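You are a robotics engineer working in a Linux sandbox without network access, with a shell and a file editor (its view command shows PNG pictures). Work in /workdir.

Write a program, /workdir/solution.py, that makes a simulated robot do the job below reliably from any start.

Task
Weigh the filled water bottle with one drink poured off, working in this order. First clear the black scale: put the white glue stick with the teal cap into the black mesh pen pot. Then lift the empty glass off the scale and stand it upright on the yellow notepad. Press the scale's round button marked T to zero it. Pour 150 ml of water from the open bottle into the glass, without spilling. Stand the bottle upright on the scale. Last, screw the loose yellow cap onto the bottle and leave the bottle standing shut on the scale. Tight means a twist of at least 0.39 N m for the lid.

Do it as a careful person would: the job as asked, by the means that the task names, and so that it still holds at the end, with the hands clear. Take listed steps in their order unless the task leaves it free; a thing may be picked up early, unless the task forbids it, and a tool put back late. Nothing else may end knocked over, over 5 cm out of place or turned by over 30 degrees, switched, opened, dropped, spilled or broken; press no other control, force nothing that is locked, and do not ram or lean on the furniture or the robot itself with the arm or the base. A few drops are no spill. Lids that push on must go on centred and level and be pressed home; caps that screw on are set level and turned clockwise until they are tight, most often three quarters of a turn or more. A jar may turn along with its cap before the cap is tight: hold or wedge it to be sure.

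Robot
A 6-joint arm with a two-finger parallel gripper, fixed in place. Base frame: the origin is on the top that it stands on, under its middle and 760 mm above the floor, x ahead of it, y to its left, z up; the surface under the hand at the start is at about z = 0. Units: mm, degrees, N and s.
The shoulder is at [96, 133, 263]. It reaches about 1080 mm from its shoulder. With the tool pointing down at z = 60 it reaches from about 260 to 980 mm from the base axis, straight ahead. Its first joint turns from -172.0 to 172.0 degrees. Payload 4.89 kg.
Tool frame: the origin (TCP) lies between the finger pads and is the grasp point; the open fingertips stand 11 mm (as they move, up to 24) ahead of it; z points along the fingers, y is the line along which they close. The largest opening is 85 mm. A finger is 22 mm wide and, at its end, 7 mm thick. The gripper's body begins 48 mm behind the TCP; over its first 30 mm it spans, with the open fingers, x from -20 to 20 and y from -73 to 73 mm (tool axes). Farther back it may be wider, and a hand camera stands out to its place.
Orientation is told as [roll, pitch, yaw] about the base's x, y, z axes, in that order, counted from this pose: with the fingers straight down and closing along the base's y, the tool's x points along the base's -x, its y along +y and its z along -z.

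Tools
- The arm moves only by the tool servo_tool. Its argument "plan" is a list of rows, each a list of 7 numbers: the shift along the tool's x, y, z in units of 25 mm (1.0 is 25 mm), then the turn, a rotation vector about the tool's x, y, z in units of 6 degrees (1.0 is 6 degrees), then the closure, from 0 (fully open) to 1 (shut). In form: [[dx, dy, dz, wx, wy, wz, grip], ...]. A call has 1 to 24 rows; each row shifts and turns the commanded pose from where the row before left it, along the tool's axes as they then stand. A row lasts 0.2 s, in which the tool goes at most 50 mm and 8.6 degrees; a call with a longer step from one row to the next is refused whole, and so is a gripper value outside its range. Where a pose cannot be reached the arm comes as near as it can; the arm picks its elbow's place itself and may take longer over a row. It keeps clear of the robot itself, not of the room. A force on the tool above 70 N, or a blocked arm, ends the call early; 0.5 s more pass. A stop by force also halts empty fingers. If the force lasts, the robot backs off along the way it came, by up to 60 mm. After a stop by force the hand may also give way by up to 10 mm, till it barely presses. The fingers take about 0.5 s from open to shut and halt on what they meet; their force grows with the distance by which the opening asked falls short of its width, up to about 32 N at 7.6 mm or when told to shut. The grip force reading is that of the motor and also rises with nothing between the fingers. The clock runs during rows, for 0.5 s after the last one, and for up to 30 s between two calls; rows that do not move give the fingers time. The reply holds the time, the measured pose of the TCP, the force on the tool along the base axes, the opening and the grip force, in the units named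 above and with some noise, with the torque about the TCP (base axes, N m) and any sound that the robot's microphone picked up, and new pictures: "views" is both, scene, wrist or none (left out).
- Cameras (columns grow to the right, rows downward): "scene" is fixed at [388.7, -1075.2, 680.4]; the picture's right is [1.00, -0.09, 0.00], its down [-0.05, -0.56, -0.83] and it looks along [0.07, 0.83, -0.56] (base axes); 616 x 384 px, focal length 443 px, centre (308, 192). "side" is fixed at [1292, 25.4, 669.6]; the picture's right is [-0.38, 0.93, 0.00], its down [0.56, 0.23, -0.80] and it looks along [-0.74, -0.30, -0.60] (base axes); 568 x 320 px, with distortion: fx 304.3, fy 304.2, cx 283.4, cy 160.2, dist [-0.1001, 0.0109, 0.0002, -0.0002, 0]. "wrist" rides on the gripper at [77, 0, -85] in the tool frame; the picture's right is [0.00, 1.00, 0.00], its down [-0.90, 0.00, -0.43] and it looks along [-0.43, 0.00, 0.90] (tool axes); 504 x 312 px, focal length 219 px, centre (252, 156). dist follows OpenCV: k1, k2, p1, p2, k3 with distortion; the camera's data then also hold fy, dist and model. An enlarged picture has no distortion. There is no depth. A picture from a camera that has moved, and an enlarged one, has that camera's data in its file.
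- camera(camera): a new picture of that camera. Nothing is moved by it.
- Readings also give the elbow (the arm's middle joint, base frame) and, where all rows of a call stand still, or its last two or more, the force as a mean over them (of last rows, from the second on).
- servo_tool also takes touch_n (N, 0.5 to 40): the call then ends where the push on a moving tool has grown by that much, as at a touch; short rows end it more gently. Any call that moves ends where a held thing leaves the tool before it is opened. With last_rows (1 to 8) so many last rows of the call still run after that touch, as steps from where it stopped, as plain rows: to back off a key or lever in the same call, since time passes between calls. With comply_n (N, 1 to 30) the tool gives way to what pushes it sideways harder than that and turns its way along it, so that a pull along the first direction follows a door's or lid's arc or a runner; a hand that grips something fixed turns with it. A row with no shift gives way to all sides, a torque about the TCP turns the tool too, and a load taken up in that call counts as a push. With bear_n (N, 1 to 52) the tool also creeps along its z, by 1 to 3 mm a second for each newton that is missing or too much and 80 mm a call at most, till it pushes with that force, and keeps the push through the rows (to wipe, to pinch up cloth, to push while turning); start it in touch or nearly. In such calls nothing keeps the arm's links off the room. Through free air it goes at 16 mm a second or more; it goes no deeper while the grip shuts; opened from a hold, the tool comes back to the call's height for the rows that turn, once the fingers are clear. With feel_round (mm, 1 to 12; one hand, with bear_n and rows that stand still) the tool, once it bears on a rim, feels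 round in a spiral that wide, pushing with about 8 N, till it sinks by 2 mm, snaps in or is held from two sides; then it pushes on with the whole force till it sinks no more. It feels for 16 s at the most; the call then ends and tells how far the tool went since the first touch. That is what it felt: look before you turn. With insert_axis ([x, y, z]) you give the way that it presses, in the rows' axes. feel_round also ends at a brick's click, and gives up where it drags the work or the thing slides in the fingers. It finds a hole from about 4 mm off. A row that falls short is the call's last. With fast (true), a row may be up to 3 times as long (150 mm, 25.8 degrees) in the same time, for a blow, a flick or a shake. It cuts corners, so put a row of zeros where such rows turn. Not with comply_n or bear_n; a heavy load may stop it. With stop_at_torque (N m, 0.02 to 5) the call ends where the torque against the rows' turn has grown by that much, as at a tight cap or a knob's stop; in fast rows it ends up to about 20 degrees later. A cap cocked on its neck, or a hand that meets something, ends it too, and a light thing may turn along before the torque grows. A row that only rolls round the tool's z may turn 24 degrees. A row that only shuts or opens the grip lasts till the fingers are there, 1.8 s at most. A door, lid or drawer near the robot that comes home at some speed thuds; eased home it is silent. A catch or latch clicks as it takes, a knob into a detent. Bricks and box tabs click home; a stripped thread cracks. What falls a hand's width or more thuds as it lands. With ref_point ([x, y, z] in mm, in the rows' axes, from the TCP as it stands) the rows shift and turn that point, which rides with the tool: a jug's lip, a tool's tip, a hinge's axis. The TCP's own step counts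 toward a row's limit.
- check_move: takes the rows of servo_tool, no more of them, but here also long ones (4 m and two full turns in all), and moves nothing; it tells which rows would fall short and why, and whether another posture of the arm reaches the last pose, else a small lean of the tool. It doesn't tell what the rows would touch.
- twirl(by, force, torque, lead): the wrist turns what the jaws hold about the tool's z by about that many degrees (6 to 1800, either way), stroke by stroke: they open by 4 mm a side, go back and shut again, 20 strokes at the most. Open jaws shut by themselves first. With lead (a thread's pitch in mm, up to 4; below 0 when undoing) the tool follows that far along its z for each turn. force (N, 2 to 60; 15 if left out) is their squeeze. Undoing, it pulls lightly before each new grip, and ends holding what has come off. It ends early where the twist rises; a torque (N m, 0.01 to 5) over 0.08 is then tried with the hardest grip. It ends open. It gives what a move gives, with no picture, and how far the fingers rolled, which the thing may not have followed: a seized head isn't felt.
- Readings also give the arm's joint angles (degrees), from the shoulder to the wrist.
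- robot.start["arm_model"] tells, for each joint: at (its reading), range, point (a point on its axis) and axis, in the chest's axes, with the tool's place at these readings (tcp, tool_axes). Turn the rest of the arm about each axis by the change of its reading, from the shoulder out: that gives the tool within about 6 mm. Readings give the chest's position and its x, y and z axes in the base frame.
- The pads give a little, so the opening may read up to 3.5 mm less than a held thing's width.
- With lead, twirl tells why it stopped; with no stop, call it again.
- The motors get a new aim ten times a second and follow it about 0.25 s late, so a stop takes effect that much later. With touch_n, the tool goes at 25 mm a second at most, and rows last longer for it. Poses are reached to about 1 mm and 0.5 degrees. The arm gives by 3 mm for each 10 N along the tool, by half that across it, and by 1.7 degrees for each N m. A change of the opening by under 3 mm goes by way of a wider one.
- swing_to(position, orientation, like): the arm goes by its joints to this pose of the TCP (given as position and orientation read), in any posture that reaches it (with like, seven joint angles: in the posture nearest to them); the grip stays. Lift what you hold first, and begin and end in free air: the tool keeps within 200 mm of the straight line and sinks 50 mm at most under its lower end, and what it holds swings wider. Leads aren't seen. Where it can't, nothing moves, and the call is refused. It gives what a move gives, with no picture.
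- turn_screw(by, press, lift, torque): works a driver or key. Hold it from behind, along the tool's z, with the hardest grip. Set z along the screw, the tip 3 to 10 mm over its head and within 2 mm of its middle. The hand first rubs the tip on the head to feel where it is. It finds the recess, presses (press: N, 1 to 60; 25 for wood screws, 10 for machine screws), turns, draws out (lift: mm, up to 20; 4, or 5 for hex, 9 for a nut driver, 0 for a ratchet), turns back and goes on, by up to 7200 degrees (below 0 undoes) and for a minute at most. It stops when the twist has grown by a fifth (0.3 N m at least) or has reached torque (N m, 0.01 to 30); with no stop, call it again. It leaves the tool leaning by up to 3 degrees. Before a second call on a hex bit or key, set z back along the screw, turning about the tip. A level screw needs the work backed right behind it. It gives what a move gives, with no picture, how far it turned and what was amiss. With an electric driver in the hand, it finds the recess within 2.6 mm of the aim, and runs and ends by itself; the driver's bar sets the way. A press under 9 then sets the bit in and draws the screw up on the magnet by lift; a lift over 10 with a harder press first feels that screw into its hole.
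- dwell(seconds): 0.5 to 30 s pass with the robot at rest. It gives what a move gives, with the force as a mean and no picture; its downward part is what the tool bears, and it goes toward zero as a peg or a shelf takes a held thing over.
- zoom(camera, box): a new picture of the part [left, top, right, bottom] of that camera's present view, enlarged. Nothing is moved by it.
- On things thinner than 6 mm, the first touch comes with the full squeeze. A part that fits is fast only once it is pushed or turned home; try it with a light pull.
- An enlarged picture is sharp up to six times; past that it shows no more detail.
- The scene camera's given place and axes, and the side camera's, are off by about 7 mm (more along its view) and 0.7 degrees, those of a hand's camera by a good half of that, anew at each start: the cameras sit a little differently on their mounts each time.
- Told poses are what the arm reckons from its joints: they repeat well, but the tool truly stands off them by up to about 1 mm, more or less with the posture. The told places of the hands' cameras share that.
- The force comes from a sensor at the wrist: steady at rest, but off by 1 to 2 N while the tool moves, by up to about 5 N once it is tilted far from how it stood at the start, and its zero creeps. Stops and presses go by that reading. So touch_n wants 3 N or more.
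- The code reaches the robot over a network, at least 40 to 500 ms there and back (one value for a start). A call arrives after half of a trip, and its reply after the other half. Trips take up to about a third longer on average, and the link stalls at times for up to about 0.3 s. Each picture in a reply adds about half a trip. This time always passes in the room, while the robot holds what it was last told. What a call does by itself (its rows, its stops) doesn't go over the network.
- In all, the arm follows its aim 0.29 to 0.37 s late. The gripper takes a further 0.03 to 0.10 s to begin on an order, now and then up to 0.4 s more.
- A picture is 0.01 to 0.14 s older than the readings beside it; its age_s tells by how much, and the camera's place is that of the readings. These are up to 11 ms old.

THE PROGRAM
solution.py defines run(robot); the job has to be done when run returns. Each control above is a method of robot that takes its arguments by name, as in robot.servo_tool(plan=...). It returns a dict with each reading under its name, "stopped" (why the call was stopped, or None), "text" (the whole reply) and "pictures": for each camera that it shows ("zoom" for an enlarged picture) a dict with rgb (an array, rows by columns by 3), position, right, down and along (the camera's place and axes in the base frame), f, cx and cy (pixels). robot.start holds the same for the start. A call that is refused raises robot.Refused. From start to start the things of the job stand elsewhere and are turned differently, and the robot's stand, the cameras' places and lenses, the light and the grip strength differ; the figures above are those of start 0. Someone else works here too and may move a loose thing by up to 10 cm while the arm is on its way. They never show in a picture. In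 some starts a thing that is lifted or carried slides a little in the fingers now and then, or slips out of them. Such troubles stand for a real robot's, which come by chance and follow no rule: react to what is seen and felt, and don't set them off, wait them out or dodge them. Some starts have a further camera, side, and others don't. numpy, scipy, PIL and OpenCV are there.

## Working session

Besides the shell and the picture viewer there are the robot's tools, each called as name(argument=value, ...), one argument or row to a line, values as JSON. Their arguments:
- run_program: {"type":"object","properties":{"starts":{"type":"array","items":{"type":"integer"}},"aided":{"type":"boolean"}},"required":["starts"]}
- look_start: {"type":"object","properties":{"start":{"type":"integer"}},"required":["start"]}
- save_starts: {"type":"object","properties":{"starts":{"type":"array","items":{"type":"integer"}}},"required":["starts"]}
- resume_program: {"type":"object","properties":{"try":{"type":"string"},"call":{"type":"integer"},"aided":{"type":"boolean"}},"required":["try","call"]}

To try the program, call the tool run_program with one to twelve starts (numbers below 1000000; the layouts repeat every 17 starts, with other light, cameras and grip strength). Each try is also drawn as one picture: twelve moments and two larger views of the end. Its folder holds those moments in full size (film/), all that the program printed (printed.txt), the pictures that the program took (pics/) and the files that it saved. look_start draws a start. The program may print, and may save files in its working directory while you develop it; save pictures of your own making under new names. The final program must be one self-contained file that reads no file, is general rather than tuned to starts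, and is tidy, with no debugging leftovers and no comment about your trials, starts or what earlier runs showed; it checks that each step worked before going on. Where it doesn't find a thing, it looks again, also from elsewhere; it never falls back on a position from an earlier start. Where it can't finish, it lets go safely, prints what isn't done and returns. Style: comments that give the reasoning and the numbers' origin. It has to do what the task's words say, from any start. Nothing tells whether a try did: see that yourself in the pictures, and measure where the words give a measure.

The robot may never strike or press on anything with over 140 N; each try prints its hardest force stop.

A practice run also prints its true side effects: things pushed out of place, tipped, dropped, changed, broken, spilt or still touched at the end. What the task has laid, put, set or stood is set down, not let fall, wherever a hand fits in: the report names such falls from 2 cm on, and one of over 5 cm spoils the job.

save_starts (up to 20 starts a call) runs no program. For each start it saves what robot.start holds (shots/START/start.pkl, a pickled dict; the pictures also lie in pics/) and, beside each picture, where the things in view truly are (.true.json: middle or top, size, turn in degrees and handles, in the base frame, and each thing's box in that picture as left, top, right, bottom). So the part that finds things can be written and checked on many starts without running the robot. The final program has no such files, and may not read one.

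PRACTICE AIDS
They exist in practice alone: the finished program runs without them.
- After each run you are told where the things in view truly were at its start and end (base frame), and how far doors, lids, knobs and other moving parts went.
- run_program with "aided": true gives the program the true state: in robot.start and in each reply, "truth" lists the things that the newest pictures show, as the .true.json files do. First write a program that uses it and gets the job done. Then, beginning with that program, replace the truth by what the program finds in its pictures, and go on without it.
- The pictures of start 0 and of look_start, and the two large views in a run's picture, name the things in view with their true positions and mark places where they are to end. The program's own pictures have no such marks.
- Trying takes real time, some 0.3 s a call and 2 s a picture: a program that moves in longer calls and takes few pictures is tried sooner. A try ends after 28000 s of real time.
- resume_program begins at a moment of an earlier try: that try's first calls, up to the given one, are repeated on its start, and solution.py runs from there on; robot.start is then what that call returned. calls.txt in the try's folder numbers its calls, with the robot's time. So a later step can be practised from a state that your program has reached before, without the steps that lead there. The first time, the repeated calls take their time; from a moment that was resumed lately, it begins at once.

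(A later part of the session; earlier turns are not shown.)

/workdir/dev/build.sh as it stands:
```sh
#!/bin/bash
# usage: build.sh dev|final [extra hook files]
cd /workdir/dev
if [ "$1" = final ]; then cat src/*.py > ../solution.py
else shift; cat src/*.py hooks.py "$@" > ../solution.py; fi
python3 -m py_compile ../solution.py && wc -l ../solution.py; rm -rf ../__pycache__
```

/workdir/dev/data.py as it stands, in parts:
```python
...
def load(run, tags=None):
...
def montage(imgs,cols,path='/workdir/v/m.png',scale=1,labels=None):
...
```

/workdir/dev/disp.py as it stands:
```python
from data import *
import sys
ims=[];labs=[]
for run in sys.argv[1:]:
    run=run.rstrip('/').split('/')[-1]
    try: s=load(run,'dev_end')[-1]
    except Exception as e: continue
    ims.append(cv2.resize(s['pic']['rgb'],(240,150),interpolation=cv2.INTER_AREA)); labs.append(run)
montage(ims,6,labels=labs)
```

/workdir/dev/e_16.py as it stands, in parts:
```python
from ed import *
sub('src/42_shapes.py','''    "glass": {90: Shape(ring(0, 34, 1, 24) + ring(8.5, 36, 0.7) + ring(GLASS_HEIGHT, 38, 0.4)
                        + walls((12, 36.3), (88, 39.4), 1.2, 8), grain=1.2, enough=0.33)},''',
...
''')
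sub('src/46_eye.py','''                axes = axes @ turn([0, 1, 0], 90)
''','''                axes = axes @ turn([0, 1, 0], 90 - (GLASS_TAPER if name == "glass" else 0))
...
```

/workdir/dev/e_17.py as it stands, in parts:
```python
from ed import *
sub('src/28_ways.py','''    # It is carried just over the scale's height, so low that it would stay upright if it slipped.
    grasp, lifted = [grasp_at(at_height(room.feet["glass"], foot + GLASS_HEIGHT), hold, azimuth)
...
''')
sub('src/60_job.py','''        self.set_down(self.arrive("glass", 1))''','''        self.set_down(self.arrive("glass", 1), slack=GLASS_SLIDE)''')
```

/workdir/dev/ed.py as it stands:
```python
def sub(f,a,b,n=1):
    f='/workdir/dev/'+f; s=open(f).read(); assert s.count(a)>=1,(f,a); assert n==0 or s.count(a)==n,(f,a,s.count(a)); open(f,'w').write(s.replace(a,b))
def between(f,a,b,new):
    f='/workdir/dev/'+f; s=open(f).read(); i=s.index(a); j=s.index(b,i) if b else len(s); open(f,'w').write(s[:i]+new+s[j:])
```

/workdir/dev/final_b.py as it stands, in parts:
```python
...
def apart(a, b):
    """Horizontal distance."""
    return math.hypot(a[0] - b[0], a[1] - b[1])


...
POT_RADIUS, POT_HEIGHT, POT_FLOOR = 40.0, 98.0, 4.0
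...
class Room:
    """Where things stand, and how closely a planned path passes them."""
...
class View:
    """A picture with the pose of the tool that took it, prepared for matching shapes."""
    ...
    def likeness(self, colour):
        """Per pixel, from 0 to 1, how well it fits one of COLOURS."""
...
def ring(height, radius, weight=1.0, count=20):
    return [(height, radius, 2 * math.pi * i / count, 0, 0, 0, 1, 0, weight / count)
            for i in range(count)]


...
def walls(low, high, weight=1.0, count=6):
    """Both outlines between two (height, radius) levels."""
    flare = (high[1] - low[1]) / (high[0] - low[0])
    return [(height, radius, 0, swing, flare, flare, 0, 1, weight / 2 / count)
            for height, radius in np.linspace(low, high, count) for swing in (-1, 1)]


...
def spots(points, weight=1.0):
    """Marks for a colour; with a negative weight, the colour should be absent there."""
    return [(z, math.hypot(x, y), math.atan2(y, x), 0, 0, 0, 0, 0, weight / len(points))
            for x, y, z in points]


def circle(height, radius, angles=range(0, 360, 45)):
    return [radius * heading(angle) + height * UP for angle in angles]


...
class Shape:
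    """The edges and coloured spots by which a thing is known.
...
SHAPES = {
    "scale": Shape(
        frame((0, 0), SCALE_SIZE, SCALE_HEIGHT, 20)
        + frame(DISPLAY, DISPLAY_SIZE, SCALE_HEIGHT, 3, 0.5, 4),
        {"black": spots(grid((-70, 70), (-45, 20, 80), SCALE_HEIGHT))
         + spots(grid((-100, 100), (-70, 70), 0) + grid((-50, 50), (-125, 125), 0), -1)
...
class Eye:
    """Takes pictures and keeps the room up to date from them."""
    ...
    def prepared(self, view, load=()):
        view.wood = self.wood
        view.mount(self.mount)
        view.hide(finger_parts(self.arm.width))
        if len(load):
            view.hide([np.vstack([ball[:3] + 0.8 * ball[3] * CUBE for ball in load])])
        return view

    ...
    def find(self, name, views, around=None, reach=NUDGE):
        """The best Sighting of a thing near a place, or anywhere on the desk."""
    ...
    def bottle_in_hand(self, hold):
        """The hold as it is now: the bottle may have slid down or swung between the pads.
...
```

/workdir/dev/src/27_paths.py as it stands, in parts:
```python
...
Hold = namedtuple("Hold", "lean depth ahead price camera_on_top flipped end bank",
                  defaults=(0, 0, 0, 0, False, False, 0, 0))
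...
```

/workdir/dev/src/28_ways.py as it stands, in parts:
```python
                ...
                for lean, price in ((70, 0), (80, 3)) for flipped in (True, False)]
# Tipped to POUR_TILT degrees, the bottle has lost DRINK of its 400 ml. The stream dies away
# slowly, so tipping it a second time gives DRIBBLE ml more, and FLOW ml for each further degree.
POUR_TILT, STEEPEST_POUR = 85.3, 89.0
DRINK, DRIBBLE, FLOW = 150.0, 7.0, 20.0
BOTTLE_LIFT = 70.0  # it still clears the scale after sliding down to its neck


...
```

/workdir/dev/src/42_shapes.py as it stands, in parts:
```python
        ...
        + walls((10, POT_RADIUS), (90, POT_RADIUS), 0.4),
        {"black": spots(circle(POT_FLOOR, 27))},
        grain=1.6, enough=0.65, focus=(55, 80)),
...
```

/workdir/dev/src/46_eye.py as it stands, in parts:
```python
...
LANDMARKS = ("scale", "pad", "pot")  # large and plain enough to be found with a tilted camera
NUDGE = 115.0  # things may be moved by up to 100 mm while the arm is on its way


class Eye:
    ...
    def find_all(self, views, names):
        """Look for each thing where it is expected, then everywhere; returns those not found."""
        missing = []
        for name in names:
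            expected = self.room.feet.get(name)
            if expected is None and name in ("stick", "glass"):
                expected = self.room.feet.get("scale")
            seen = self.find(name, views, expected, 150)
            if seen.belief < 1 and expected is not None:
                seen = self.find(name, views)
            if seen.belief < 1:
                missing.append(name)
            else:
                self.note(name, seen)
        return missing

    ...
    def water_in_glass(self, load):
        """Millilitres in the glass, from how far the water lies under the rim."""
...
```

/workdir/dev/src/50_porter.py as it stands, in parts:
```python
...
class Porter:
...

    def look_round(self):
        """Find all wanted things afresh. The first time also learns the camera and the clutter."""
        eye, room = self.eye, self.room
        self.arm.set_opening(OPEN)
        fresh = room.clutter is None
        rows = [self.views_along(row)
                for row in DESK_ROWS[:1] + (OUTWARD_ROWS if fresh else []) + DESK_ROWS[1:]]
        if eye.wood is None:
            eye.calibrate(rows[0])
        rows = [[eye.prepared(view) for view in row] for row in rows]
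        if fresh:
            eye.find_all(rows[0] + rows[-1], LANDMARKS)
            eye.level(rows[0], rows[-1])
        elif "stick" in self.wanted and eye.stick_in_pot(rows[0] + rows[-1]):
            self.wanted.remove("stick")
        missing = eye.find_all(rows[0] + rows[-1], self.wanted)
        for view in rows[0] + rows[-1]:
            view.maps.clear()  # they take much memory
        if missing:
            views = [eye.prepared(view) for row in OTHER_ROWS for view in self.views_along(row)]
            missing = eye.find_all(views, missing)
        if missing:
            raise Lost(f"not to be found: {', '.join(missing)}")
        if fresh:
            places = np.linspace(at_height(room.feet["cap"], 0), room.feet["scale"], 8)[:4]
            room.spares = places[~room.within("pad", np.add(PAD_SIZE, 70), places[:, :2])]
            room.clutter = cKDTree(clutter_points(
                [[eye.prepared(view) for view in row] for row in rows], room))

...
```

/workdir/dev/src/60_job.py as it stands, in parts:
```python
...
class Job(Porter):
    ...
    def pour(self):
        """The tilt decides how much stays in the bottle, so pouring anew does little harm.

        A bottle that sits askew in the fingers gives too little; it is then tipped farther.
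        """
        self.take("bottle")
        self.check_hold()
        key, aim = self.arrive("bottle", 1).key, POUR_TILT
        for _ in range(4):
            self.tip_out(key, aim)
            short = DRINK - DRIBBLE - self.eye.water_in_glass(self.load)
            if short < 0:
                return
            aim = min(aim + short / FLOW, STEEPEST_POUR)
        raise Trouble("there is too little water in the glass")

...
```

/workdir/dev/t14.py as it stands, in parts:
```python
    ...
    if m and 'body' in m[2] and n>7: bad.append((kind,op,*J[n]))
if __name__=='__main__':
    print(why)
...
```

```bash
cd /workdir/dev; cat > t37.py <<'EOF'
from data import *
exec(open('offl.py').read())
import sys,types
def setup(run):
    S=load(run); first=[s for s in S if 'look_round' in s['tag']][:17]
    later=next(s for s in S if 'look_round' not in s['tag'] and s['feet'])
    if len(first)<17: return None
    eye=Eye.__new__(Eye); eye.room=Room(); eye.wood=later['wood']; eye.mount=later['mount']; eye.arm=types.SimpleNamespace(width=85)
    views=[eye.prepared(View(s['pic'],s['pose'])) for s in first[:7]+first[13:17]]
    return eye,views,later['feet']
if __name__=='__main__':
  runs=sorted(os.path.basename(os.path.dirname(f)) for f in glob.glob('/workdir/runs/0[23]*/shots.pkl') if not re.search('03[4567]|02[0189]',f))
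  runs=runs[int(sys.argv[1])::2]
  base=SHAPES['pot']
  edges=ring(POT_HEIGHT - 2, POT_RADIUS, 1, 24) + ring(POT_FLOOR, POT_RADIUS, 0.6)+ walls((10, POT_RADIUS), (90, POT_RADIUS), 0.4)
  variants=dict(base=base,
    a=Shape(edges,{"black": spots(circle(POT_FLOOR, 27))+spots(circle(0,52,range(-100,101,50)),-0.5)},grain=1.6,enough=0.65),
    b=Shape(edges,{"black": spots(circle(POT_FLOOR, 27))+spots(circle(0,52,range(-100,101,50)),-1)},grain=1.6,enough=0.65))
  for run in runs:
    try: r=setup(run)
    except Exception as e: r=None
    if not r: continue
    eye,views,feet=r; out=[]
    for k,sh in variants.items():
        SHAPES['pot']=sh; s=eye.find('pot',views); near=eye.find('pot',views,feet['pot'],9)
        out.append('%s %.2f %3d (%.2f)'%(k,s.belief,apart(s.foot,feet['pot']),near.belief))
    print(run,np.round(feet['pot'][:2]-feet['scale'][:2]),*out,sep=' | ',flush=True)
EOF
(timeout 570 python3 t37.py 0 > a.out 2>&1 & timeout 570 python3 t37.py 1 > b.out 2>&1; wait); cat a.out b.out | sort
```

```text
022_start0 | [268. -75.] | base 1.82   0 (1.82) | a 1.82   0 (1.82) | b 1.82   0 (1.82)
022_start1 | [301. -62.] | base 1.81   0 (1.81) | a 1.81   0 (1.81) | b 1.81   0 (1.81)
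022_start2 | [337.  51.] | base 1.87   0 (1.87) | a 1.87   0 (1.87) | b 1.87   0 (1.87)
022_start3 | [347. -23.] | base 1.88   0 (1.88) | a 1.88   0 (1.88) | b 1.88   0 (1.88)
022_start5 | [460.  30.] | base 1.87   0 (1.87) | a 1.87   0 (1.87) | b 1.87   0 (1.87)
022_start7 | [275. -10.] | base 1.88   0 (1.88) | a 1.88   0 (1.88) | b 1.88   0 (1.88)
023_start29 | [253. -72.] | base 1.83   0 (1.83) | a 1.83   0 (1.83) | b 1.83   0 (1.83)
023_start30 | [305.  40.] | base 1.89   0 (1.89) | a 1.89   0 (1.89) | b 1.89   0 (1.89)
023_start31 | [426. -32.] | base 1.85   0 (1.85) | a 1.85   0 (1.85) | b 1.85   0 (1.85)
023_start32 | [161.  -5.] | base 1.84   0 (1.84) | a 1.84   0 (1.84) | b 1.84   0 (1.84)
023_start33 | [174.  12.] | base 1.85   0 (1.85) | a 1.85   0 (1.85) | b 1.85   0 (1.85)
023_start34 | [267. -74.] | base 1.85   0 (1.85) | a 1.85   0 (1.85) | b 1.85   0 (1.85)
023_start35 | [302. -63.] | base 1.82   0 (1.82) | a 1.82   0 (1.82) | b 1.82   0 (1.82)
023_start36 | [337.  49.] | base 1.89   0 (1.89) | a 1.89   0 (1.89) | b 1.89   0 (1.89)
024_start10 | [148.  26.] | base 1.88   0 (1.88) | a 1.88   0 (1.88) | b 1.88   0 (1.88)
024_start19 | [338.  50.] | base 1.90   0 (1.90) | a 1.90   0 (1.90) | b 1.90   0 (1.90)
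024_start31 | [426. -32.] | base 1.86   0 (1.86) | a 1.86   0 (1.86) | b 1.86   0 (1.86)
024_start4 | [420. -63.] | base 1.85   0 (1.85) | a 1.85   0 (1.85) | b 1.85   0 (1.85)
025_start12 | [252. -73.] | base 1.83   0 (1.83) | a 1.83   0 (1.83) | b 1.83   0 (1.83)
025_start14 | [427. -32.] | base 1.87   0 (1.87) | a 1.87   0 (1.87) | b 1.87   0 (1.87)
025_start25 | [172. -20.] | base 1.81   0 (1.81) | a 1.81   0 (1.81) | b 1.81   0 (1.81)
025_start30 | [306.  40.] | base 1.90   0 (1.90) | a 1.90   0 (1.90) | b 1.90   0 (1.90)
025_start6 | [178. -56.] | base 1.84   0 (1.84) | a 1.84   0 (1.84) | b 1.84   0 (1.84)
025_start9 | [452.   6.] | base 1.86   0 (1.86) | a 1.86   0 (1.86) | b 1.86   0 (1.86)
026_start101 | [262.  33.] | base 1.88  90 (0.19) | a 1.88  90 (0.11) | b 1.88  90 (0.06)
026_start103 | [264.  25.] | base 1.85  94 (0.12) | a 1.85  94 (0.08) | b 1.85  94 (0.06)
026_start105 | [287.  41.] | base 1.86  88 (0.09) | a 1.86  88 (0.05) | b 1.86  88 (0.05)
026_start107 | [379.  12.] | base 1.88  83 (0.19) | a 1.88  83 (0.19) | b 1.88  83 (0.19)
026_start110 | [261.  -5.] | base 1.85  89 (0.11) | a 1.85  89 (0.12) | b 1.85  89 (0.09)
026_start9 | [429.  76.] | base 1.87  74 (0.12) | a 1.87  74 (0.05) | b 1.87  74 (0.00)
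027_start110 | [172. -19.] | base 1.85   0 (1.85) | a 1.85   0 (1.85) | b 1.85   0 (1.85)
027_start112 | [148.  26.] | base 1.89   0 (1.90) | a 1.89   0 (1.89) | b 1.89   0 (1.89)
027_start114 | [253. -73.] | base 1.85   0 (1.85) | a 1.85   0 (1.85) | b 1.85   0 (1.85)
027_start127 | [172. -19.] | base 1.86   0 (1.86) | a 1.86   0 (1.86) | b 1.86   0 (1.86)
030_start0 | [268. -74.] | base 1.81   0 (1.81) | a 1.81   0 (1.81) | b 1.81   0 (1.81)
030_start112 | [148.  26.] | base 1.90   0 (1.90) | a 1.90   0 (1.90) | b 1.90   0 (1.90)
030_start15 | [161.  -3.] | base 1.87   0 (1.87) | a 1.87   0 (1.87) | b 1.87   0 (1.87)
030_start16 | [174.  12.] | base 1.90   0 (1.90) | a 1.90   0 (1.90) | b 1.90   0 (1.90)
030_start2 | [337.  51.] | base 1.86   0 (1.86) | a 1.86   0 (1.86) | b 1.86   0 (1.86)
031_start0 | [268. -74.] | base 1.82   0 (1.82) | a 1.82   0 (1.82) | b 1.82   0 (1.82)
031_start1 | [301. -62.] | base 1.82   0 (1.82) | a 1.82   0 (1.82) | b 1.82   0 (1.82)
031_start11 | [165. -67.] | base 1.78   0 (1.78) | a 1.78   0 (1.78) | b 1.78   0 (1.78)
031_start3 | [347. -23.] | base 1.89   0 (1.89) | a 1.89   0 (1.89) | b 1.89   0 (1.89)
031_start5 | [460.  29.] | base 1.88   0 (1.88) | a 1.88   0 (1.88) | b 1.88   0 (1.88)
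031_start8 | [171. -19.] | base 1.87   0 (1.87) | a 1.87   0 (1.87) | b 1.87   0 (1.87)
032_start0 | [268. -75.] | base 1.82   0 (1.82) | a 1.82   0 (1.82) | b 1.82   0 (1.82)
032_start1 | [301. -62.] | base 1.82   0 (1.82) | a 1.82   0 (1.82) | b 1.82   0 (1.82)
032_start15 | [161.  -4.] | base 1.87   0 (1.87) | a 1.87   0 (1.87) | b 1.87   0 (1.87)
032_start3 | [348. -23.] | base 1.88   0 (1.88) | a 1.88   0 (1.88) | b 1.88   0 (1.88)
032_start5 | [460.  30.] | base 1.87   0 (1.87) | a 1.87   0 (1.87) | b 1.87   0 (1.87)
032_start8 | [172. -19.] | base 1.87   0 (1.87) | a 1.87   0 (1.87) | b 1.87   0 (1.87)
038_start1 | [301. -62.] | base 1.83   0 (1.83) | a 1.83   0 (1.83) | b 1.83   0 (1.83)
038_start12 | [253. -73.] | base 1.85   0 (1.85) | a 1.85   0 (1.85) | b 1.85   0 (1.85)
038_start3 | [347. -24.] | base 1.87   0 (1.87) | a 1.87   0 (1.87) | b 1.87   0 (1.87)
038_start7 | [275. -10.] | base 1.89   0 (1.89) | a 1.89   0 (1.89) | b 1.89   0 (1.89)
039_start212 | [172. -20.] | base 1.85   0 (1.85) | a 1.85   0 (1.85) | b 1.85   0 (1.85)
039_start213 | [452.   5.] | base 1.88   0 (1.88) | a 1.88   0 (1.88) | b 1.88   0 (1.88)
039_start214 | [148.  25.] | base 0.94 368 (1.87) | a 1.86   0 (1.87) | b 1.86   0 (1.87)
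039_start215 | [165. -67.] | base 1.85   0 (1.85) | a 1.85   0 (1.85) | b 1.85   0 (1.85)
039_start216 | [252. -73.] | base 1.85   0 (1.85) | a 1.85   0 (1.85) | b 1.85   0 (1.85)
039_start217 | [306.  38.] | base 1.87   0 (1.87) | a 1.87   0 (1.87) | b 1.87   0 (1.87)
039_start218 | [427. -33.] | base 1.84   0 (1.84) | a 1.84   0 (1.84) | b 1.84   0 (1.84)
039_start219 | [161.  -3.] | base 1.87   0 (1.87) | a 1.87   0 (1.87) | b 1.87   0 (1.87)
```

```bash
cd /workdir/dev; python3 - <<'EOF'
from ed import *
sub('src/42_shapes.py','''        {"black": spots(circle(POT_FLOOR, 27))},''','''        {"black": spots(circle(POT_FLOOR, 27)) + spots(circle(0, 52, range(-100, 101, 50)), -0.5)},''')
sub('src/46_eye.py','''            seen = self.find(name, views, expected, 150)
''','''            seen = self.find(name, views, expected, ROLL if name in self.room.upset else NUDGE)
''')
sub('src/46_eye.py','''while the arm is on its way
''','''while the arm is on its way
ROLL = 150.0   # how far from under the hand a fallen thing is looked for first
''')
sub('src/28_ways.py','''# Tipped to POUR_TILT degrees, the bottle has lost DRINK of its 400 ml. The stream dies away
# slowly, so tipping it a second time gives DRIBBLE ml more, and FLOW ml for each further degree.
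POUR_TILT, STEEPEST_POUR = 85.3, 89.0
DRINK, DRIBBLE, FLOW = 150.0, 7.0, 20.0
''','''# Tipped to POUR_TILT degrees, the bottle has lost DRINK of its 400 ml. The stream dies away
# slowly, so tipping it a second time gives DRIBBLE ml more, and FLOW ml for each further degree.
POUR_TILT, STEEPEST_POUR = 85.3, 89.0
DRINK, DRIBBLE, FLOW = 150.0, 4.0, 20.0
NEAR_ENOUGH = 7.0  # ml; a third of a degree, which is as finely as the arm sets the tilt
''')
sub('src/60_job.py','''            short = DRINK - DRIBBLE - self.eye.water_in_glass(self.load)
            if short < 0:
                return
            aim = min(aim + short / FLOW, STEEPEST_POUR)
''','''            short = DRINK - self.eye.water_in_glass(self.load)
            if short < NEAR_ENOUGH:
                return
            aim = min(aim + (short - DRIBBLE) / FLOW, STEEPEST_POUR)
''')
EOF
./build.sh final; python3 lint.py;  awk 'length>100' ../solution.py; cd ../runs; for d in 02[3-9]* 030* 039*; do w=$(grep '# water' $d/log.txt 2>/dev/null| cut -c9- | tr '\n' ' '); [ -n "$w" ] && echo "$d $w | $(grep 'dw seconds=8' $d/log.txt | sed 's/.* o \([^ ]*\) .*/\1/' | tr '\n' ' ')"; done
```

```text
1998 ../solution.py
unused run
unused local cap_load hold
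023_start29 0.0 lighter 1.46  | -88.7,4.3,-180 
023_start30 126.14 lighter 0.71  | 87.9,4.1,-134.6 
023_start31 145.42 lighter 1.14  | 87.9,4,-114.7 
023_start32 147.24 lighter 1.22  | -88.3,4.3,159.8 
023_start33 135.64 lighter 1.34  | -88.5,4.4,160.3 
023_start34 136.8 lighter 1.07  | 88.4,4.3,-140.1 
023_start35 135.92 lighter 1.31  | 88.4,4.3,-120 
023_start36 146.85 lighter 1.05  | 88.6,4.4,-130.3 
024_start10 151.74 lighter 1.38  | -88.9,4.3,92.4 
024_start19 143.45 lighter 1.21  | 88.4,4.2,-170.1 
024_start31 148.16 lighter 1.46  | 88.3,4.2,-120.3 
024_start4 151.22 lighter 1.33  | -88.3,4.1,-179.8 
025_start12 139.08 lighter 0.96 147.46 lighter 0.78  | 88.4,4.5,-130.1 88.7,4.4,-130.2 
025_start14 131.14 lighter 0.95 150.89 lighter 0.69  | 88,5.2,-120.1 88.7,4.3,-120.2 
025_start25 0.0 lighter 0.47 98.27 lighter 0.34 149.96 lighter 0.45  | -89.1,7.1,100 -87.8,6.8,108.3 -88.5,4.1,107.8 
025_start30 130.02 lighter 1.34 150.91 lighter 1.25  | 88.2,4.9,-130 88.5,4,-130 
025_start6 107.05 lighter -0.03 163.99 lighter -0.15  | 87.5,5.7,-150.1 88.5,3.3,-150.1 
025_start9 130.26 lighter 0.94 159.98 lighter 0.89  | -87.8,5.2,-168.8 -88.4,4.1,-168.2 
026_start101 154.66  | 88.7,4.3,-160.5 
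026_start103 145.01  | 88.5,4.1,-120 
026_start105 151.36  | 88.6,4,-130.1 
026_start107 141.91 160.36  | 88.6,4.4,-119.6 88.5,3.8,-119.9 
026_start110 0.0 0.0 0.0 0.0 0.0 0.0 0.0 0.0 0.0 0.0 0.0 0.0  | -88.2,4,99.5 -88.5,4.4,99.8 -88.3,4.2,99.3 -88.3,4.3,99.8 -89.3,4.4,100 -89.3,4.4,99.8 -89.3,4.5,101.3 -89.1,4.2,101.1 -89.3,4.5,99.7 -89.1,4.4,102.1 -89.2,4.4,101.8 -89.4,4.6,95.2 
026_start9 147.09  | -88.4,4.2,-159.6 
027_start110 156.84  | -88.3,4.2,100 
027_start114 158.87  | 88.3,4.1,-120.1 
027_start127 155.46  | -88.7,4,100.1 
030_start112 159.62  | -88.4,4.1,110 
030_start15 150.15  | -88.2,4.1,115.4 
030_start16 157.3  | -88.5,4,110.4 
030_start2 145.66  | -88.5,4.4,69.9 
039_start212 148.89  | -89.3,4.4,100 
039_start213 141.95 142.78 149.96  | -88.4,4.3,-160 -88.2,4.3,-159.6 -88.1,4.3,-158.4 
039_start214 158.58  | -88.4,4.4,160.1 
039_start215 151.39  | -88.4,4.2,80.1 
039_start216 136.39 153.08  | 88.5,4.5,-120.2 88.5,3.9,-119.7 
039_start217 156.26  | 88.2,4,-131.2 
039_start218 142.88 142.88 142.88 144.26  | -88.4,4.4,-160.1 -88.3,4.3,-160 -88.3,4.5,-159.9 -88.7,4.2,-159.9 
039_start219 147.44  | -88.5,4.4,100.1 
```

```bash
cd /workdir/dev; cp ../solution.py final_b.py; ./build.sh dev
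```

```text
2095 ../solution.py
```

run_program(
  starts=[220,221,222,223,224,225,226,227],
)

```text
start 220: the program ran to its end; ended at 378 s after 190 calls; force stops 0; side effects: none; picture: runs/040_start220/film.png
truly, at the start (base frame, mm): glue stick middle [666.0, -319.0, 67.0], turned 97.0 degrees; empty pen pot middle [773.0, -353.0, 49.0], turned 53.0 degrees; tumbler middle [593.0, -412.0, 64.0], turned -73.0 degrees; small notepad middle [825.0, -135.0, 4.0], turned 3.0 degrees; kitchen scale tare button middle [655.0, -451.0, 19.0], slid to -0.0 (shut 0.0, open 2.0); water bottle middle [450.0, -441.0, 107.0], turned -30.0 degrees; kitchen scale pan top [600.0, -347.0, 18.0], turned 0.0 degrees; well done stamp middle [410.0, -190.0, 35.0], turned 14.0 degrees; thank you stamp middle [415.0, -120.0, 35.0], turned -27.0 degrees; kitchen scale middle [600.0, -365.0, 9.0], turned 0.0 degrees; lid of the green ink pad middle [300.0, -165.0, 10.0], turned -3.0 degrees
truly, at the end (base frame, mm): glue stick middle [772.0, -351.0, 53.0], turned 87.0 degrees; empty pen pot middle [773.0, -353.0, 49.0], turned 53.0 degrees; tumbler middle [825.0, -146.0, 54.0], turned -43.0 degrees; small notepad middle [825.0, -135.0, 4.0], turned 3.0 degrees; kitchen scale tare button middle [655.0, -451.0, 19.0], slid to -0.0 (shut 0.0, open 2.0); water bottle middle [599.0, -345.0, 125.0], turned -53.0 degrees; kitchen scale pan top [600.0, -347.0, 18.0], turned 0.0 degrees; lid middle [599.0, -345.0, 228.0], turned 138.0 degrees; kitchen scale middle [600.0, -365.0, 9.0], turned 0.0 degrees; well done stamp middle [410.0, -190.0, 35.0], turned 14.0 degrees
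truly, parts that move: kitchen scale tare button slides from 0 (shut) to 2 (open) mm: -0 at the start, -0 to 1.5 on the way, -0 at the end; spray bottle trigger turns from 0 (shut) to 20 (open) degrees: -0 at the start, -0 to -0 on the way, -0 at the end; desk lamp switch slides from 0 (shut) to 2 (open) mm: -0 at the start, -0 to -0 on the way, -0 at the end
All done.

start 221: the program ran to its end; ended at 388 s after 188 calls; force stops 0; side effects: none; picture: runs/040_start221/film.png
truly, at the start (base frame, mm): glue stick middle [608.0, -277.0, 67.0], turned 17.0 degrees; empty pen pot middle [916.0, -439.0, 49.0], turned -174.0 degrees; tumbler middle [679.0, -415.0, 64.0], turned -112.0 degrees; small notepad middle [880.0, -228.0, 4.0], turned 179.0 degrees; kitchen scale tare button middle [705.0, -451.0, 19.0], slid to -0.0 (shut 0.0, open 2.0); water bottle middle [192.0, -394.0, 107.0], turned 92.0 degrees; kitchen scale pan top [650.0, -347.0, 18.0], turned 0.0 degrees
truly, at the end (base frame, mm): glue stick middle [916.0, -437.0, 53.0], turned 24.0 degrees; empty pen pot middle [916.0, -439.0, 49.0], turned -174.0 degrees; tumbler middle [881.0, -217.0, 54.0], turned -92.0 degrees; small notepad middle [880.0, -228.0, 4.0], turned 179.0 degrees; kitchen scale tare button middle [705.0, -451.0, 19.0], slid to -0.0 (shut 0.0, open 2.0); water bottle middle [639.0, -362.0, 125.0], turned 12.0 degrees; kitchen scale pan top [650.0, -347.0, 18.0], turned 0.0 degrees; lid middle [639.0, -362.0, 228.0], turned 139.0 degrees; kitchen scale middle [650.0, -365.0, 9.0], turned 0.0 degrees; well done stamp middle [460.0, -190.0, 35.0], turned 14.0 degrees
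truly, parts that move: kitchen scale tare button slides from 0 (shut) to 2 (open) mm: -0 at the start, -0 to 1.5 on the way, -0 at the end; spray bottle trigger turns from 0 (shut) to 20 (open) degrees: -0 at the start, -0 to -0 on the way, -0 at the end; desk lamp switch slides from 0 (shut) to 2 (open) mm: -0 at the start, -0 to -0 on the way, -0 at the end
All done.

start 222: the program ran to its end; ended at 363 s after 194 calls; force stops 0; side effects: none; picture: runs/040_start222/film.png
truly, at the start (base frame, mm): glue stick middle [582.0, -413.0, 67.0], turned -108.0 degrees; empty pen pot middle [949.0, -427.0, 49.0], turned 53.0 degrees; tumbler middle [613.0, -329.0, 64.0], turned -73.0 degrees; small notepad middle [875.0, -135.0, 4.0], turned 3.0 degrees; kitchen scale tare button middle [705.0, -451.0, 19.0], slid to -0.0 (shut 0.0, open 2.0); water bottle middle [314.0, -426.0, 107.0], turned 149.0 degrees; kitchen scale pan top [650.0, -347.0, 18.0], turned 0.0 degrees; purple flower stamp middle [421.0, -8.0, 26.0], turned 75.0 degrees; thank you stamp middle [465.0, -120.0, 35.0], turned -27.0 degrees; blue moon stamp middle [369.0, 8.0, 26.0], turned 50.0 degrees; stamp tray middle [370.0, 0.0, 9.0], turned 0.0 degrees; blank sheet middle [675.0, -85.0, 0.0], its own corners [[570.0, -233.0, 0.0], [780.0, -234.0, 0.0], [780.0, 63.0, 0.0], [570.0, 63.0, 0.0]], 100% lying open; well done stamp middle [460.0, -190.0, 35.0], turned 14.0 degrees; pen middle [700.0, 110.0, 5.0], turned 4.0 degrees; orange sun stamp middle [317.0, -8.0, 26.0], turned 25.0 degrees; marker pen middle [700.0, 165.0, 9.0], turned -3.0 degrees
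truly, at the end (base frame, mm): glue stick middle [950.0, -427.0, 53.0], turned -148.0 degrees; empty pen pot middle [949.0, -427.0, 49.0], turned 53.0 degrees; tumbler middle [876.0, -146.0, 54.0], turned -33.0 degrees; small notepad middle [875.0, -135.0, 4.0], turned 3.0 degrees; kitchen scale tare button middle [705.0, -451.0, 19.0], slid to -0.0 (shut 0.0, open 2.0); water bottle middle [648.0, -347.0, 125.0], turned 144.0 degrees; kitchen scale pan top [650.0, -347.0, 18.0], turned 0.0 degrees; lid middle [648.0, -347.0, 228.0], turned 138.0 degrees; kitchen scale middle [650.0, -365.0, 9.0], turned 0.0 degrees; well done stamp middle [460.0, -190.0, 35.0], turned 14.0 degrees
truly, parts that move: kitchen scale tare button slides from 0 (shut) to 2 (open) mm: -0 at the start, -0 to 1.5 on the way, -0 at the end; spray bottle trigger turns from 0 (shut) to 20 (open) degrees: -0 at the start, -0 to -0 on the way, -0 at the end; desk lamp switch slides from 0 (shut) to 2 (open) mm: -0 at the start, -0 to -0 on the way, -0 at the end
All done.

start 223: the program ran to its end; ended at 490 s after 264 calls; force stops 0; side effects: none; picture: runs/040_start223/film.png
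truly, at the start (base frame, mm): glue stick middle [614.0, -277.0, 67.0], turned 170.0 degrees; empty pen pot middle [936.0, -315.0, 49.0], turned 48.0 degrees; tumbler middle [559.0, -374.0, 64.0], turned -172.0 degrees; small notepad middle [795.0, -282.0, 4.0], turned -4.0 degrees; water bottle middle [331.0, -295.0, 107.0], turned -157.0 degrees; kitchen scale pan top [600.0, -347.0, 18.0], turned 0.0 degrees; lid middle [230.0, -340.0, 7.0], turned 0.0 degrees; well done stamp middle [410.0, -190.0, 35.0], turned 14.0 degrees; lid of the green ink pad middle [300.0, -165.0, 10.0], turned -3.0 degrees; green ink pad middle [298.0, -165.0, 6.0], turned -3.0 degrees
truly, at the end (base frame, mm): glue stick middle [935.0, -315.0, 53.0], turned -151.0 degrees; empty pen pot middle [936.0, -315.0, 49.0], turned 48.0 degrees; tumbler middle [794.0, -293.0, 54.0], turned -163.0 degrees; small notepad middle [795.0, -282.0, 4.0], turned -4.0 degrees; kitchen scale tare button middle [655.0, -451.0, 19.0], slid to -0.0 (shut 0.0, open 2.0); water bottle middle [601.0, -340.0, 125.0], turned 167.0 degrees; kitchen scale pan top [600.0, -347.0, 18.0], turned 0.0 degrees; lid middle [601.0, -340.0, 228.0], turned 144.0 degrees; kitchen scale middle [600.0, -365.0, 9.0], turned 0.0 degrees; well done stamp middle [410.0, -190.0, 35.0], turned 14.0 degrees
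truly, parts that move: kitchen scale tare button slides from 0 (shut) to 2 (open) mm: -0 at the start, -0 to 1.5 on the way, -0 at the end; spray bottle trigger turns from 0 (shut) to 20 (open) degrees: -0 at the start, -0 to -0 on the way, -0 at the end
Trouble: what was held has left the fingers
Trouble: the bottle has slid down and has to be taken anew
All done.

start 224: the program ran to its end; ended at 378 s after 189 calls; force stops 0; side effects: none; picture: runs/040_start224/film.png
truly, at the start (base frame, mm): glue stick middle [611.0, -272.0, 67.0], turned 7.0 degrees; empty pen pot middle [997.0, -387.0, 49.0], turned 0.0 degrees; tumbler middle [622.0, -353.0, 64.0], turned 97.0 degrees; small notepad middle [875.0, -135.0, 4.0], turned 3.0 degrees; kitchen scale tare button middle [705.0, -451.0, 19.0], slid to -0.0 (shut 0.0, open 2.0); water bottle middle [174.0, -397.0, 107.0], turned 89.0 degrees; kitchen scale pan top [650.0, -347.0, 18.0], turned 0.0 degrees; pen middle [700.0, 110.0, 5.0], turned 4.0 degrees; marker pen middle [700.0, 165.0, 9.0], turned -3.0 degrees; blank sheet middle [675.0, -85.0, 0.0], its own corners [[570.0, -233.0, 0.0], [780.0, -234.0, 0.0], [780.0, 63.0, 0.0], [570.0, 63.0, 0.0]], 100% lying open; pencil middle [690.0, 230.0, 4.0], turned 2.0 degrees; purple flower stamp middle [421.0, -8.0, 26.0], turned 75.0 degrees; thank you stamp middle [465.0, -120.0, 35.0], turned -27.0 degrees
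truly, at the end (base frame, mm): glue stick middle [998.0, -387.0, 53.0], turned 56.0 degrees; empty pen pot middle [997.0, -387.0, 49.0], turned 0.0 degrees; tumbler middle [877.0, -146.0, 54.0], turned 117.0 degrees; small notepad middle [875.0, -135.0, 4.0], turned 3.0 degrees; kitchen scale tare button middle [705.0, -451.0, 19.0], slid to -0.0 (shut 0.0, open 2.0); water bottle middle [649.0, -348.0, 125.0], turned 111.0 degrees; kitchen scale pan top [650.0, -347.0, 18.0], turned 0.0 degrees; lid middle [649.0, -348.0, 228.0], turned 144.0 degrees; kitchen scale middle [650.0, -365.0, 9.0], turned 0.0 degrees; well done stamp middle [460.0, -190.0, 35.0], turned 14.0 degrees
truly, parts that move: kitchen scale tare button slides from 0 (shut) to 2 (open) mm: -0 at the start, -0 to 1.5 on the way, -0 at the end; spray bottle trigger turns from 0 (shut) to 20 (open) degrees: -0 at the start, -0 to -0 on the way, -0 at the end; desk lamp switch slides from 0 (shut) to 2 (open) mm: -0 at the start, -0 to -0 on the way, -0 at the end
All done.

start 225: the program ran to its end; ended at 482 s after 225 calls; force stops 0; side effects: none; picture: runs/040_start225/film.png
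truly, at the start (base frame, mm): glue stick middle [688.0, -345.0, 67.0], turned -126.0 degrees; empty pen pot middle [1069.0, -378.0, 49.0], turned 31.0 degrees; tumbler middle [640.0, -249.0, 64.0], turned 74.0 degrees; small notepad middle [875.0, -85.0, 4.0], turned 3.0 degrees; kitchen scale tare button middle [705.0, -401.0, 19.0], slid to -0.0 (shut 0.0, open 2.0); water bottle middle [166.0, -307.0, 107.0], turned -105.0 degrees; kitchen scale pan top [650.0, -297.0, 18.0], turned 0.0 degrees; purple flower stamp middle [421.0, 42.0, 26.0], turned 75.0 degrees; pen middle [700.0, 160.0, 5.0], turned 4.0 degrees; thank you stamp middle [465.0, -70.0, 35.0], turned -27.0 degrees; blue moon stamp middle [369.0, 58.0, 26.0], turned 50.0 degrees; marker pen middle [700.0, 215.0, 9.0], turned -3.0 degrees; blank sheet middle [675.0, -35.0, 0.0], its own corners [[570.0, -183.0, 0.0], [780.0, -184.0, 0.0], [780.0, 113.0, 0.0], [570.0, 113.0, 0.0]], 100% lying open; stamp tray middle [370.0, 50.0, 9.0], turned 0.0 degrees; pencil middle [690.0, 280.0, 4.0], turned 2.0 degrees; orange sun stamp middle [317.0, 42.0, 26.0], turned 25.0 degrees
truly, at the end (base frame, mm): glue stick middle [1062.0, -377.0, 53.0], turned 152.0 degrees; empty pen pot middle [1069.0, -378.0, 49.0], turned 31.0 degrees; tumbler middle [876.0, -95.0, 54.0], turned 89.0 degrees; small notepad middle [875.0, -85.0, 4.0], turned 3.0 degrees; kitchen scale tare button middle [705.0, -401.0, 19.0], slid to -0.0 (shut 0.0, open 2.0); water bottle middle [651.0, -299.0, 125.0], turned -178.0 degrees; kitchen scale pan top [650.0, -297.0, 18.0], turned 0.0 degrees; lid middle [651.0, -299.0, 228.0], turned 139.0 degrees; kitchen scale middle [650.0, -315.0, 9.0], turned 0.0 degrees; well done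 stamp middle [460.0, -140.0, 35.0], turned 14.0 degrees
truly, parts that move: kitchen scale tare button slides from 0 (shut) to 2 (open) mm: -0 at the start, -0 to 1.5 on the way, -0 at the end; spray bottle trigger turns from 0 (shut) to 20 (open) degrees: -0 at the start, -0 to -0 on the way, -0 at the end; desk lamp switch slides from 0 (shut) to 2 (open) mm: -0 at the start, -0 to -0 on the way, -0 at the end
Trouble: what was held has left the fingers
All done.

start 226: the program ran to its end; ended at 357 s after 192 calls; force stops 0; side effects: none; picture: runs/040_start226/film.png
truly, at the start (base frame, mm): glue stick middle [619.0, -375.0, 67.0], turned -166.0 degrees; empty pen pot middle [1059.0, -286.0, 49.0], turned -57.0 degrees; tumbler middle [624.0, -254.0, 64.0], turned -36.0 degrees; small notepad middle [825.0, -85.0, 4.0], turned 3.0 degrees; kitchen scale tare button middle [655.0, -401.0, 19.0], slid to -0.0 (shut 0.0, open 2.0); water bottle middle [445.0, -310.0, 107.0], turned -26.0 degrees; kitchen scale pan top [600.0, -297.0, 18.0], turned 0.0 degrees; purple flower stamp middle [371.0, 42.0, 26.0], turned 75.0 degrees; blue moon stamp middle [319.0, 58.0, 26.0], turned 50.0 degrees; pen middle [650.0, 160.0, 5.0], turned 4.0 degrees; marker pen middle [650.0, 215.0, 9.0], turned -3.0 degrees; pencil middle [640.0, 280.0, 4.0], turned 2.0 degrees; stamp tray middle [320.0, 50.0, 9.0], turned 0.0 degrees; eraser middle [270.0, 250.0, 6.0], turned 20.0 degrees; orange sun stamp middle [267.0, 42.0, 26.0], turned 25.0 degrees; thank you stamp middle [415.0, -70.0, 35.0], turned -27.0 degrees
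truly, at the end (base frame, mm): glue stick middle [1050.0, -289.0, 53.0], turned 178.0 degrees; empty pen pot middle [1058.0, -286.0, 49.0], turned -57.0 degrees; tumbler middle [826.0, -96.0, 54.0], turned -16.0 degrees; small notepad middle [825.0, -85.0, 4.0], turned 3.0 degrees; kitchen scale tare button middle [655.0, -401.0, 19.0], slid to -0.0 (shut 0.0, open 2.0); water bottle middle [603.0, -300.0, 125.0], turned -54.0 degrees; kitchen scale pan top [600.0, -297.0, 18.0], turned 0.0 degrees; lid middle [603.0, -300.0, 228.0], turned 144.0 degrees; kitchen scale middle [600.0, -315.0, 9.0], turned 0.0 degrees; well done stamp middle [410.0, -140.0, 35.0], turned 14.0 degrees
truly, parts that move: kitchen scale tare button slides from 0 (shut) to 2 (open) mm: -0 at the start, -0 to 1.5 on the way, -0 at the end; spray bottle trigger turns from 0 (shut) to 20 (open) degrees: -0 at the start, -0 to -0 on the way, -0 at the end; desk lamp switch slides from 0 (shut) to 2 (open) mm: -0 at the start, -0 to -0 on the way, -0 at the end
All done.

start 227: the program ran to its end; ended at 499 s after 255 calls; force stops 0; side effects: none; picture: runs/040_start227/film.png
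truly, at the start (base frame, mm): glue stick middle [686.0, -390.0, 67.0], turned 101.0 degrees; empty pen pot middle [827.0, -421.0, 49.0], turned -88.0 degrees; tumbler middle [611.0, -298.0, 64.0], turned -114.0 degrees; small notepad middle [875.0, -135.0, 4.0], turned 3.0 degrees; kitchen scale tare button middle [705.0, -451.0, 19.0], slid to -0.0 (shut 0.0, open 2.0); water bottle middle [364.0, -293.0, 107.0], turned 138.0 degrees; kitchen scale pan top [650.0, -347.0, 18.0], turned 0.0 degrees; well done stamp middle [460.0, -190.0, 35.0], turned 14.0 degrees; kitchen scale middle [650.0, -365.0, 9.0], turned 0.0 degrees; thank you stamp middle [465.0, -120.0, 35.0], turned -27.0 degrees; blank sheet middle [675.0, -85.0, 0.0], its own corners [[570.0, -233.0, 0.0], [780.0, -234.0, 0.0], [780.0, 63.0, 0.0], [570.0, 63.0, 0.0]], 100% lying open
truly, at the end (base frame, mm): glue stick middle [827.0, -419.0, 53.0], turned 101.0 degrees; empty pen pot middle [827.0, -421.0, 49.0], turned -88.0 degrees; tumbler middle [875.0, -145.0, 54.0], turned -64.0 degrees; small notepad middle [875.0, -135.0, 4.0], turned 3.0 degrees; kitchen scale tare button middle [705.0, -451.0, 19.0], slid to -0.0 (shut 0.0, open 2.0); water bottle middle [653.0, -351.0, 125.0], turned 111.0 degrees; kitchen scale pan top [650.0, -347.0, 18.0], turned 0.0 degrees; lid middle [653.0, -351.0, 228.0], turned 132.0 degrees; kitchen scale middle [650.0, -365.0, 9.0], turned 0.0 degrees; well done stamp middle [460.0, -190.0, 35.0], turned 14.0 degrees
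truly, parts that move: kitchen scale tare button slides from 0 (shut) to 2 (open) mm: -0 at the start, -0 to 1.5 on the way, -0 at the end; spray bottle trigger turns from 0 (shut) to 20 (open) degrees: -0 at the start, -0 to -0 on the way, -0 at the end; desk lamp switch slides from 0 (shut) to 2 (open) mm: -0 at the start, -0 to -0 on the way, -0 at the end
Trouble: the bottle has slid down and has to be taken anew
All done.
```

```bash
cd /workdir/dev; python3 summ.py ../runs/040* | grep -v 'p [56][0-9.]*,-[0-9.]*,2[56][0-9.]* o.*held thing' | cut -c1-240; for s in ../runs/040*; do echo $s $(grep '# water' $s/log.txt | cut -c9-); done; python3 disp.py ../runs/040*
```

```text
== ../runs/040_start220
   touch 0.1 0.6 2.1 0.4 0.93 | hand 96.0/69.5 96.5/69.0 104.5/63.0 96.5/69.0 | belief sca 1.22 pad 1.52 pot 1.59 bot 1.33 gla 1.60 sti 1.71 cap 1.80
   twist 0.25 0.36 0.43 0.48 | dw -2.28 -1.89 -1.82 | 188 377.3 
== ../runs/040_start221
   touch 0.69 0.4 4.2 0.7 -0.07 | hand 95.5/69.0 95.5/69.0 95.5/69.0 93.5/63.0 | belief sca 1.32 pad 1.54 pot 1.57 bot 1.80 gla 1.54 sti 1.73 cap 1.79
   twist 0.24 0.36 0.52 0.45 | dw -4.22 -3.6 -3.28 -3.12 | 186 387.6 
== ../runs/040_start222
   touch -0.26 0.7 0.6 -0.4 -0.27 | hand 95.0/71.0 96.0/69.5 96.5/69.5 96.0/69.5 | belief sca 1.33 pad 1.59 pot 1.75 bot 1.43 gla 1.73 sti 1.58 cap 1.77
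   twist 0.24 0.36 0.5 0.45 | dw -4.11 -3.38 -3.41 -3.38 | 192 362.5 
== ../runs/040_start223
   69 127.5 sv  12 p 561.5,-372.9,133.9 o 0.5,0.3,-49.9 F 0.1,-0.4,0.5 M 0.05,0.02,-0.02 w 0.0 29.7 | stopped in row 2: the held thing left the tool; the commanded pose is now the measured one
   # TROUBLE Dropped what was held has left the fingers
   # TROUBLE Trouble the bottle has slid down and has to be taken anew
   touch -0.81 1.3 24.39 -0.4 0.0 -0.07 | hand 94.5/70.5 95.5/70.0 86.0/69.0 88.5/67.0 | belief sca 1.29 pad 1.62 pot 1.70 bot 1.46 gla 1.15 sti 1.72 cap 1.64
   twist 0.23 0.4 0.46 | dw -0.73 -0.11 -0.04 0.05 | 262 489.6 
== ../runs/040_start224
   touch 0.04 0.1 0.2 -0.7 -0.67 | hand 96.0/69.5 94.5/71.0 95.0/70.5 94.5/70.5 | belief sca 1.34 pad 1.59 pot 1.71 bot 1.86 gla 1.82 sti 1.72 cap 1.79
   twist 0.22 0.42 0.47 | dw -3.61 -2.65 -2.55 | 187 377.3 
== ../runs/040_start225
   70 151.5 sv  12 p 772.2,-162.7,127.4 o 0.2,-15,-27.6 F 0.2,-0.2,-0.5 M 0.03,0.01,0.02 w 0.0 28.1 | stopped in row 9: the held thing left the tool; the commanded pose is now the measured one
   # TROUBLE Dropped what was held has left the fingers
   touch 0.8 1.7 1.3 -0.2 0.13 | hand 95.0/70.0 95.0/70.0 95.0/70.0 95.0/70.0 | belief sca 1.35 pad 1.62 pot 1.65 bot 1.81 gla 1.62 sti 1.83 cap 1.75
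   twist 0.26 0.37 0.45 0.43 | dw 0.28 1.42 1.44 | 223 480.7 
== ../runs/040_start226
   touch -0.73 0.3 0.8 -1.2 -0.47 | hand 95.0/70.0 94.0/74.0 94.0/74.0 93.5/74.0 | belief sca 1.24 pad 1.45 pot 1.66 bot 1.23 gla 1.63 sti 1.50 cap 1.79
   twist 0.25 0.35 0.43 0.56 0.51 | dw -5.77 -4.84 -4.38 | 190 356.6 
== ../runs/040_start227
   # TROUBLE Trouble the bottle has slid down and has to be taken anew
   touch -0.2 0.2 -1.1 7.5 -0.3 0.23 | hand 71.5/70.5 95.5/69.0 96.5/68.0 95.0/69.5 96.0/68.5 96.0/68.5 92.5/66.5 | belief sca 1.40 pad 1.56 pot 1.56 bot 1.17 gla 1.36 sti 1.57 cap 1.64
   twist 0.21 0.24 0.46 0.44 | dw -0.32 0.14 0.31 0.61 0.58 0.55 | 253 498.4 
../runs/040_start220 150.67
../runs/040_start221 153.31
../runs/040_start222 157.11
../runs/040_start223 147.32
../runs/040_start224 152.16
../runs/040_start225 148.2
../runs/040_start226 146.87
../runs/040_start227 142.36 146.68
```

View /workdir/v/m.png

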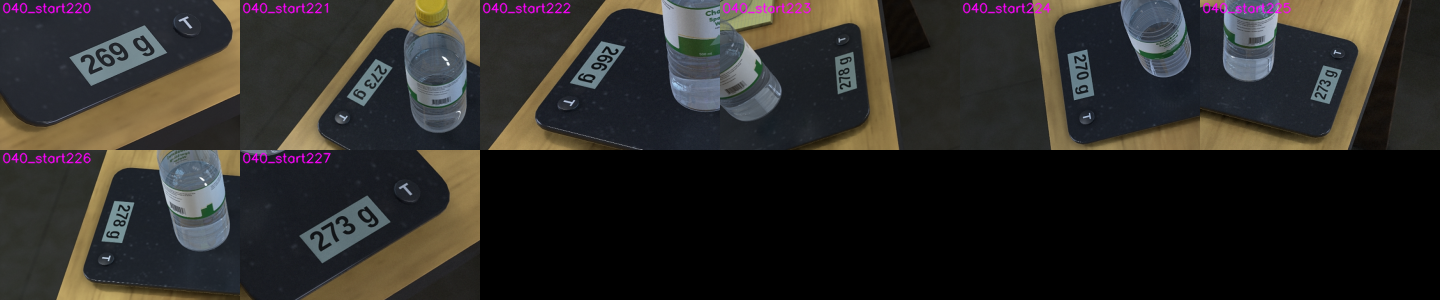

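```bash
cd /workdir/dev; cat > t38.py <<'EOF'
from data import *
exec(open('offl.py').read())
import sys,types
ims=[];labs=[]
for run,ks in (('040_start221',(2,3)),('040_start220',(1,2)),('039_start217',(0,1)),('040_start226',(0,1)),('039_start218',(7,8))):
    S=load(run,'.*bottle_in_hand')
    for k in ks:
        s=S[k]
        eye=Eye.__new__(Eye); eye.room=Room(); eye.wood=s['wood']; eye.mount=s['mount']; eye.arm=types.SimpleNamespace(width=s['width'])
        v=eye.prepared(View(s['pic'],s['pose'])); eye.shoot=lambda: View(s['pic'],s['pose'])
        h=eye.bottle_in_hand(Hold(*s['hold']))
        y=v.likeness('yellow')[...,0]>.5
        im=s['pic']['rgb'].copy(); im2=im.copy(); im2[y]=(255,0,0)
        ims.append(np.vstack([im[:110,150:355],im2[:110,150:355]])); labs.append('%s %.1f/%.1f'%(run[-3:],h.depth,h.lean))
montage(ims,5,scale=1.5,labels=labs)
EOF
python3 t38.py
```

```text
(no output)
```

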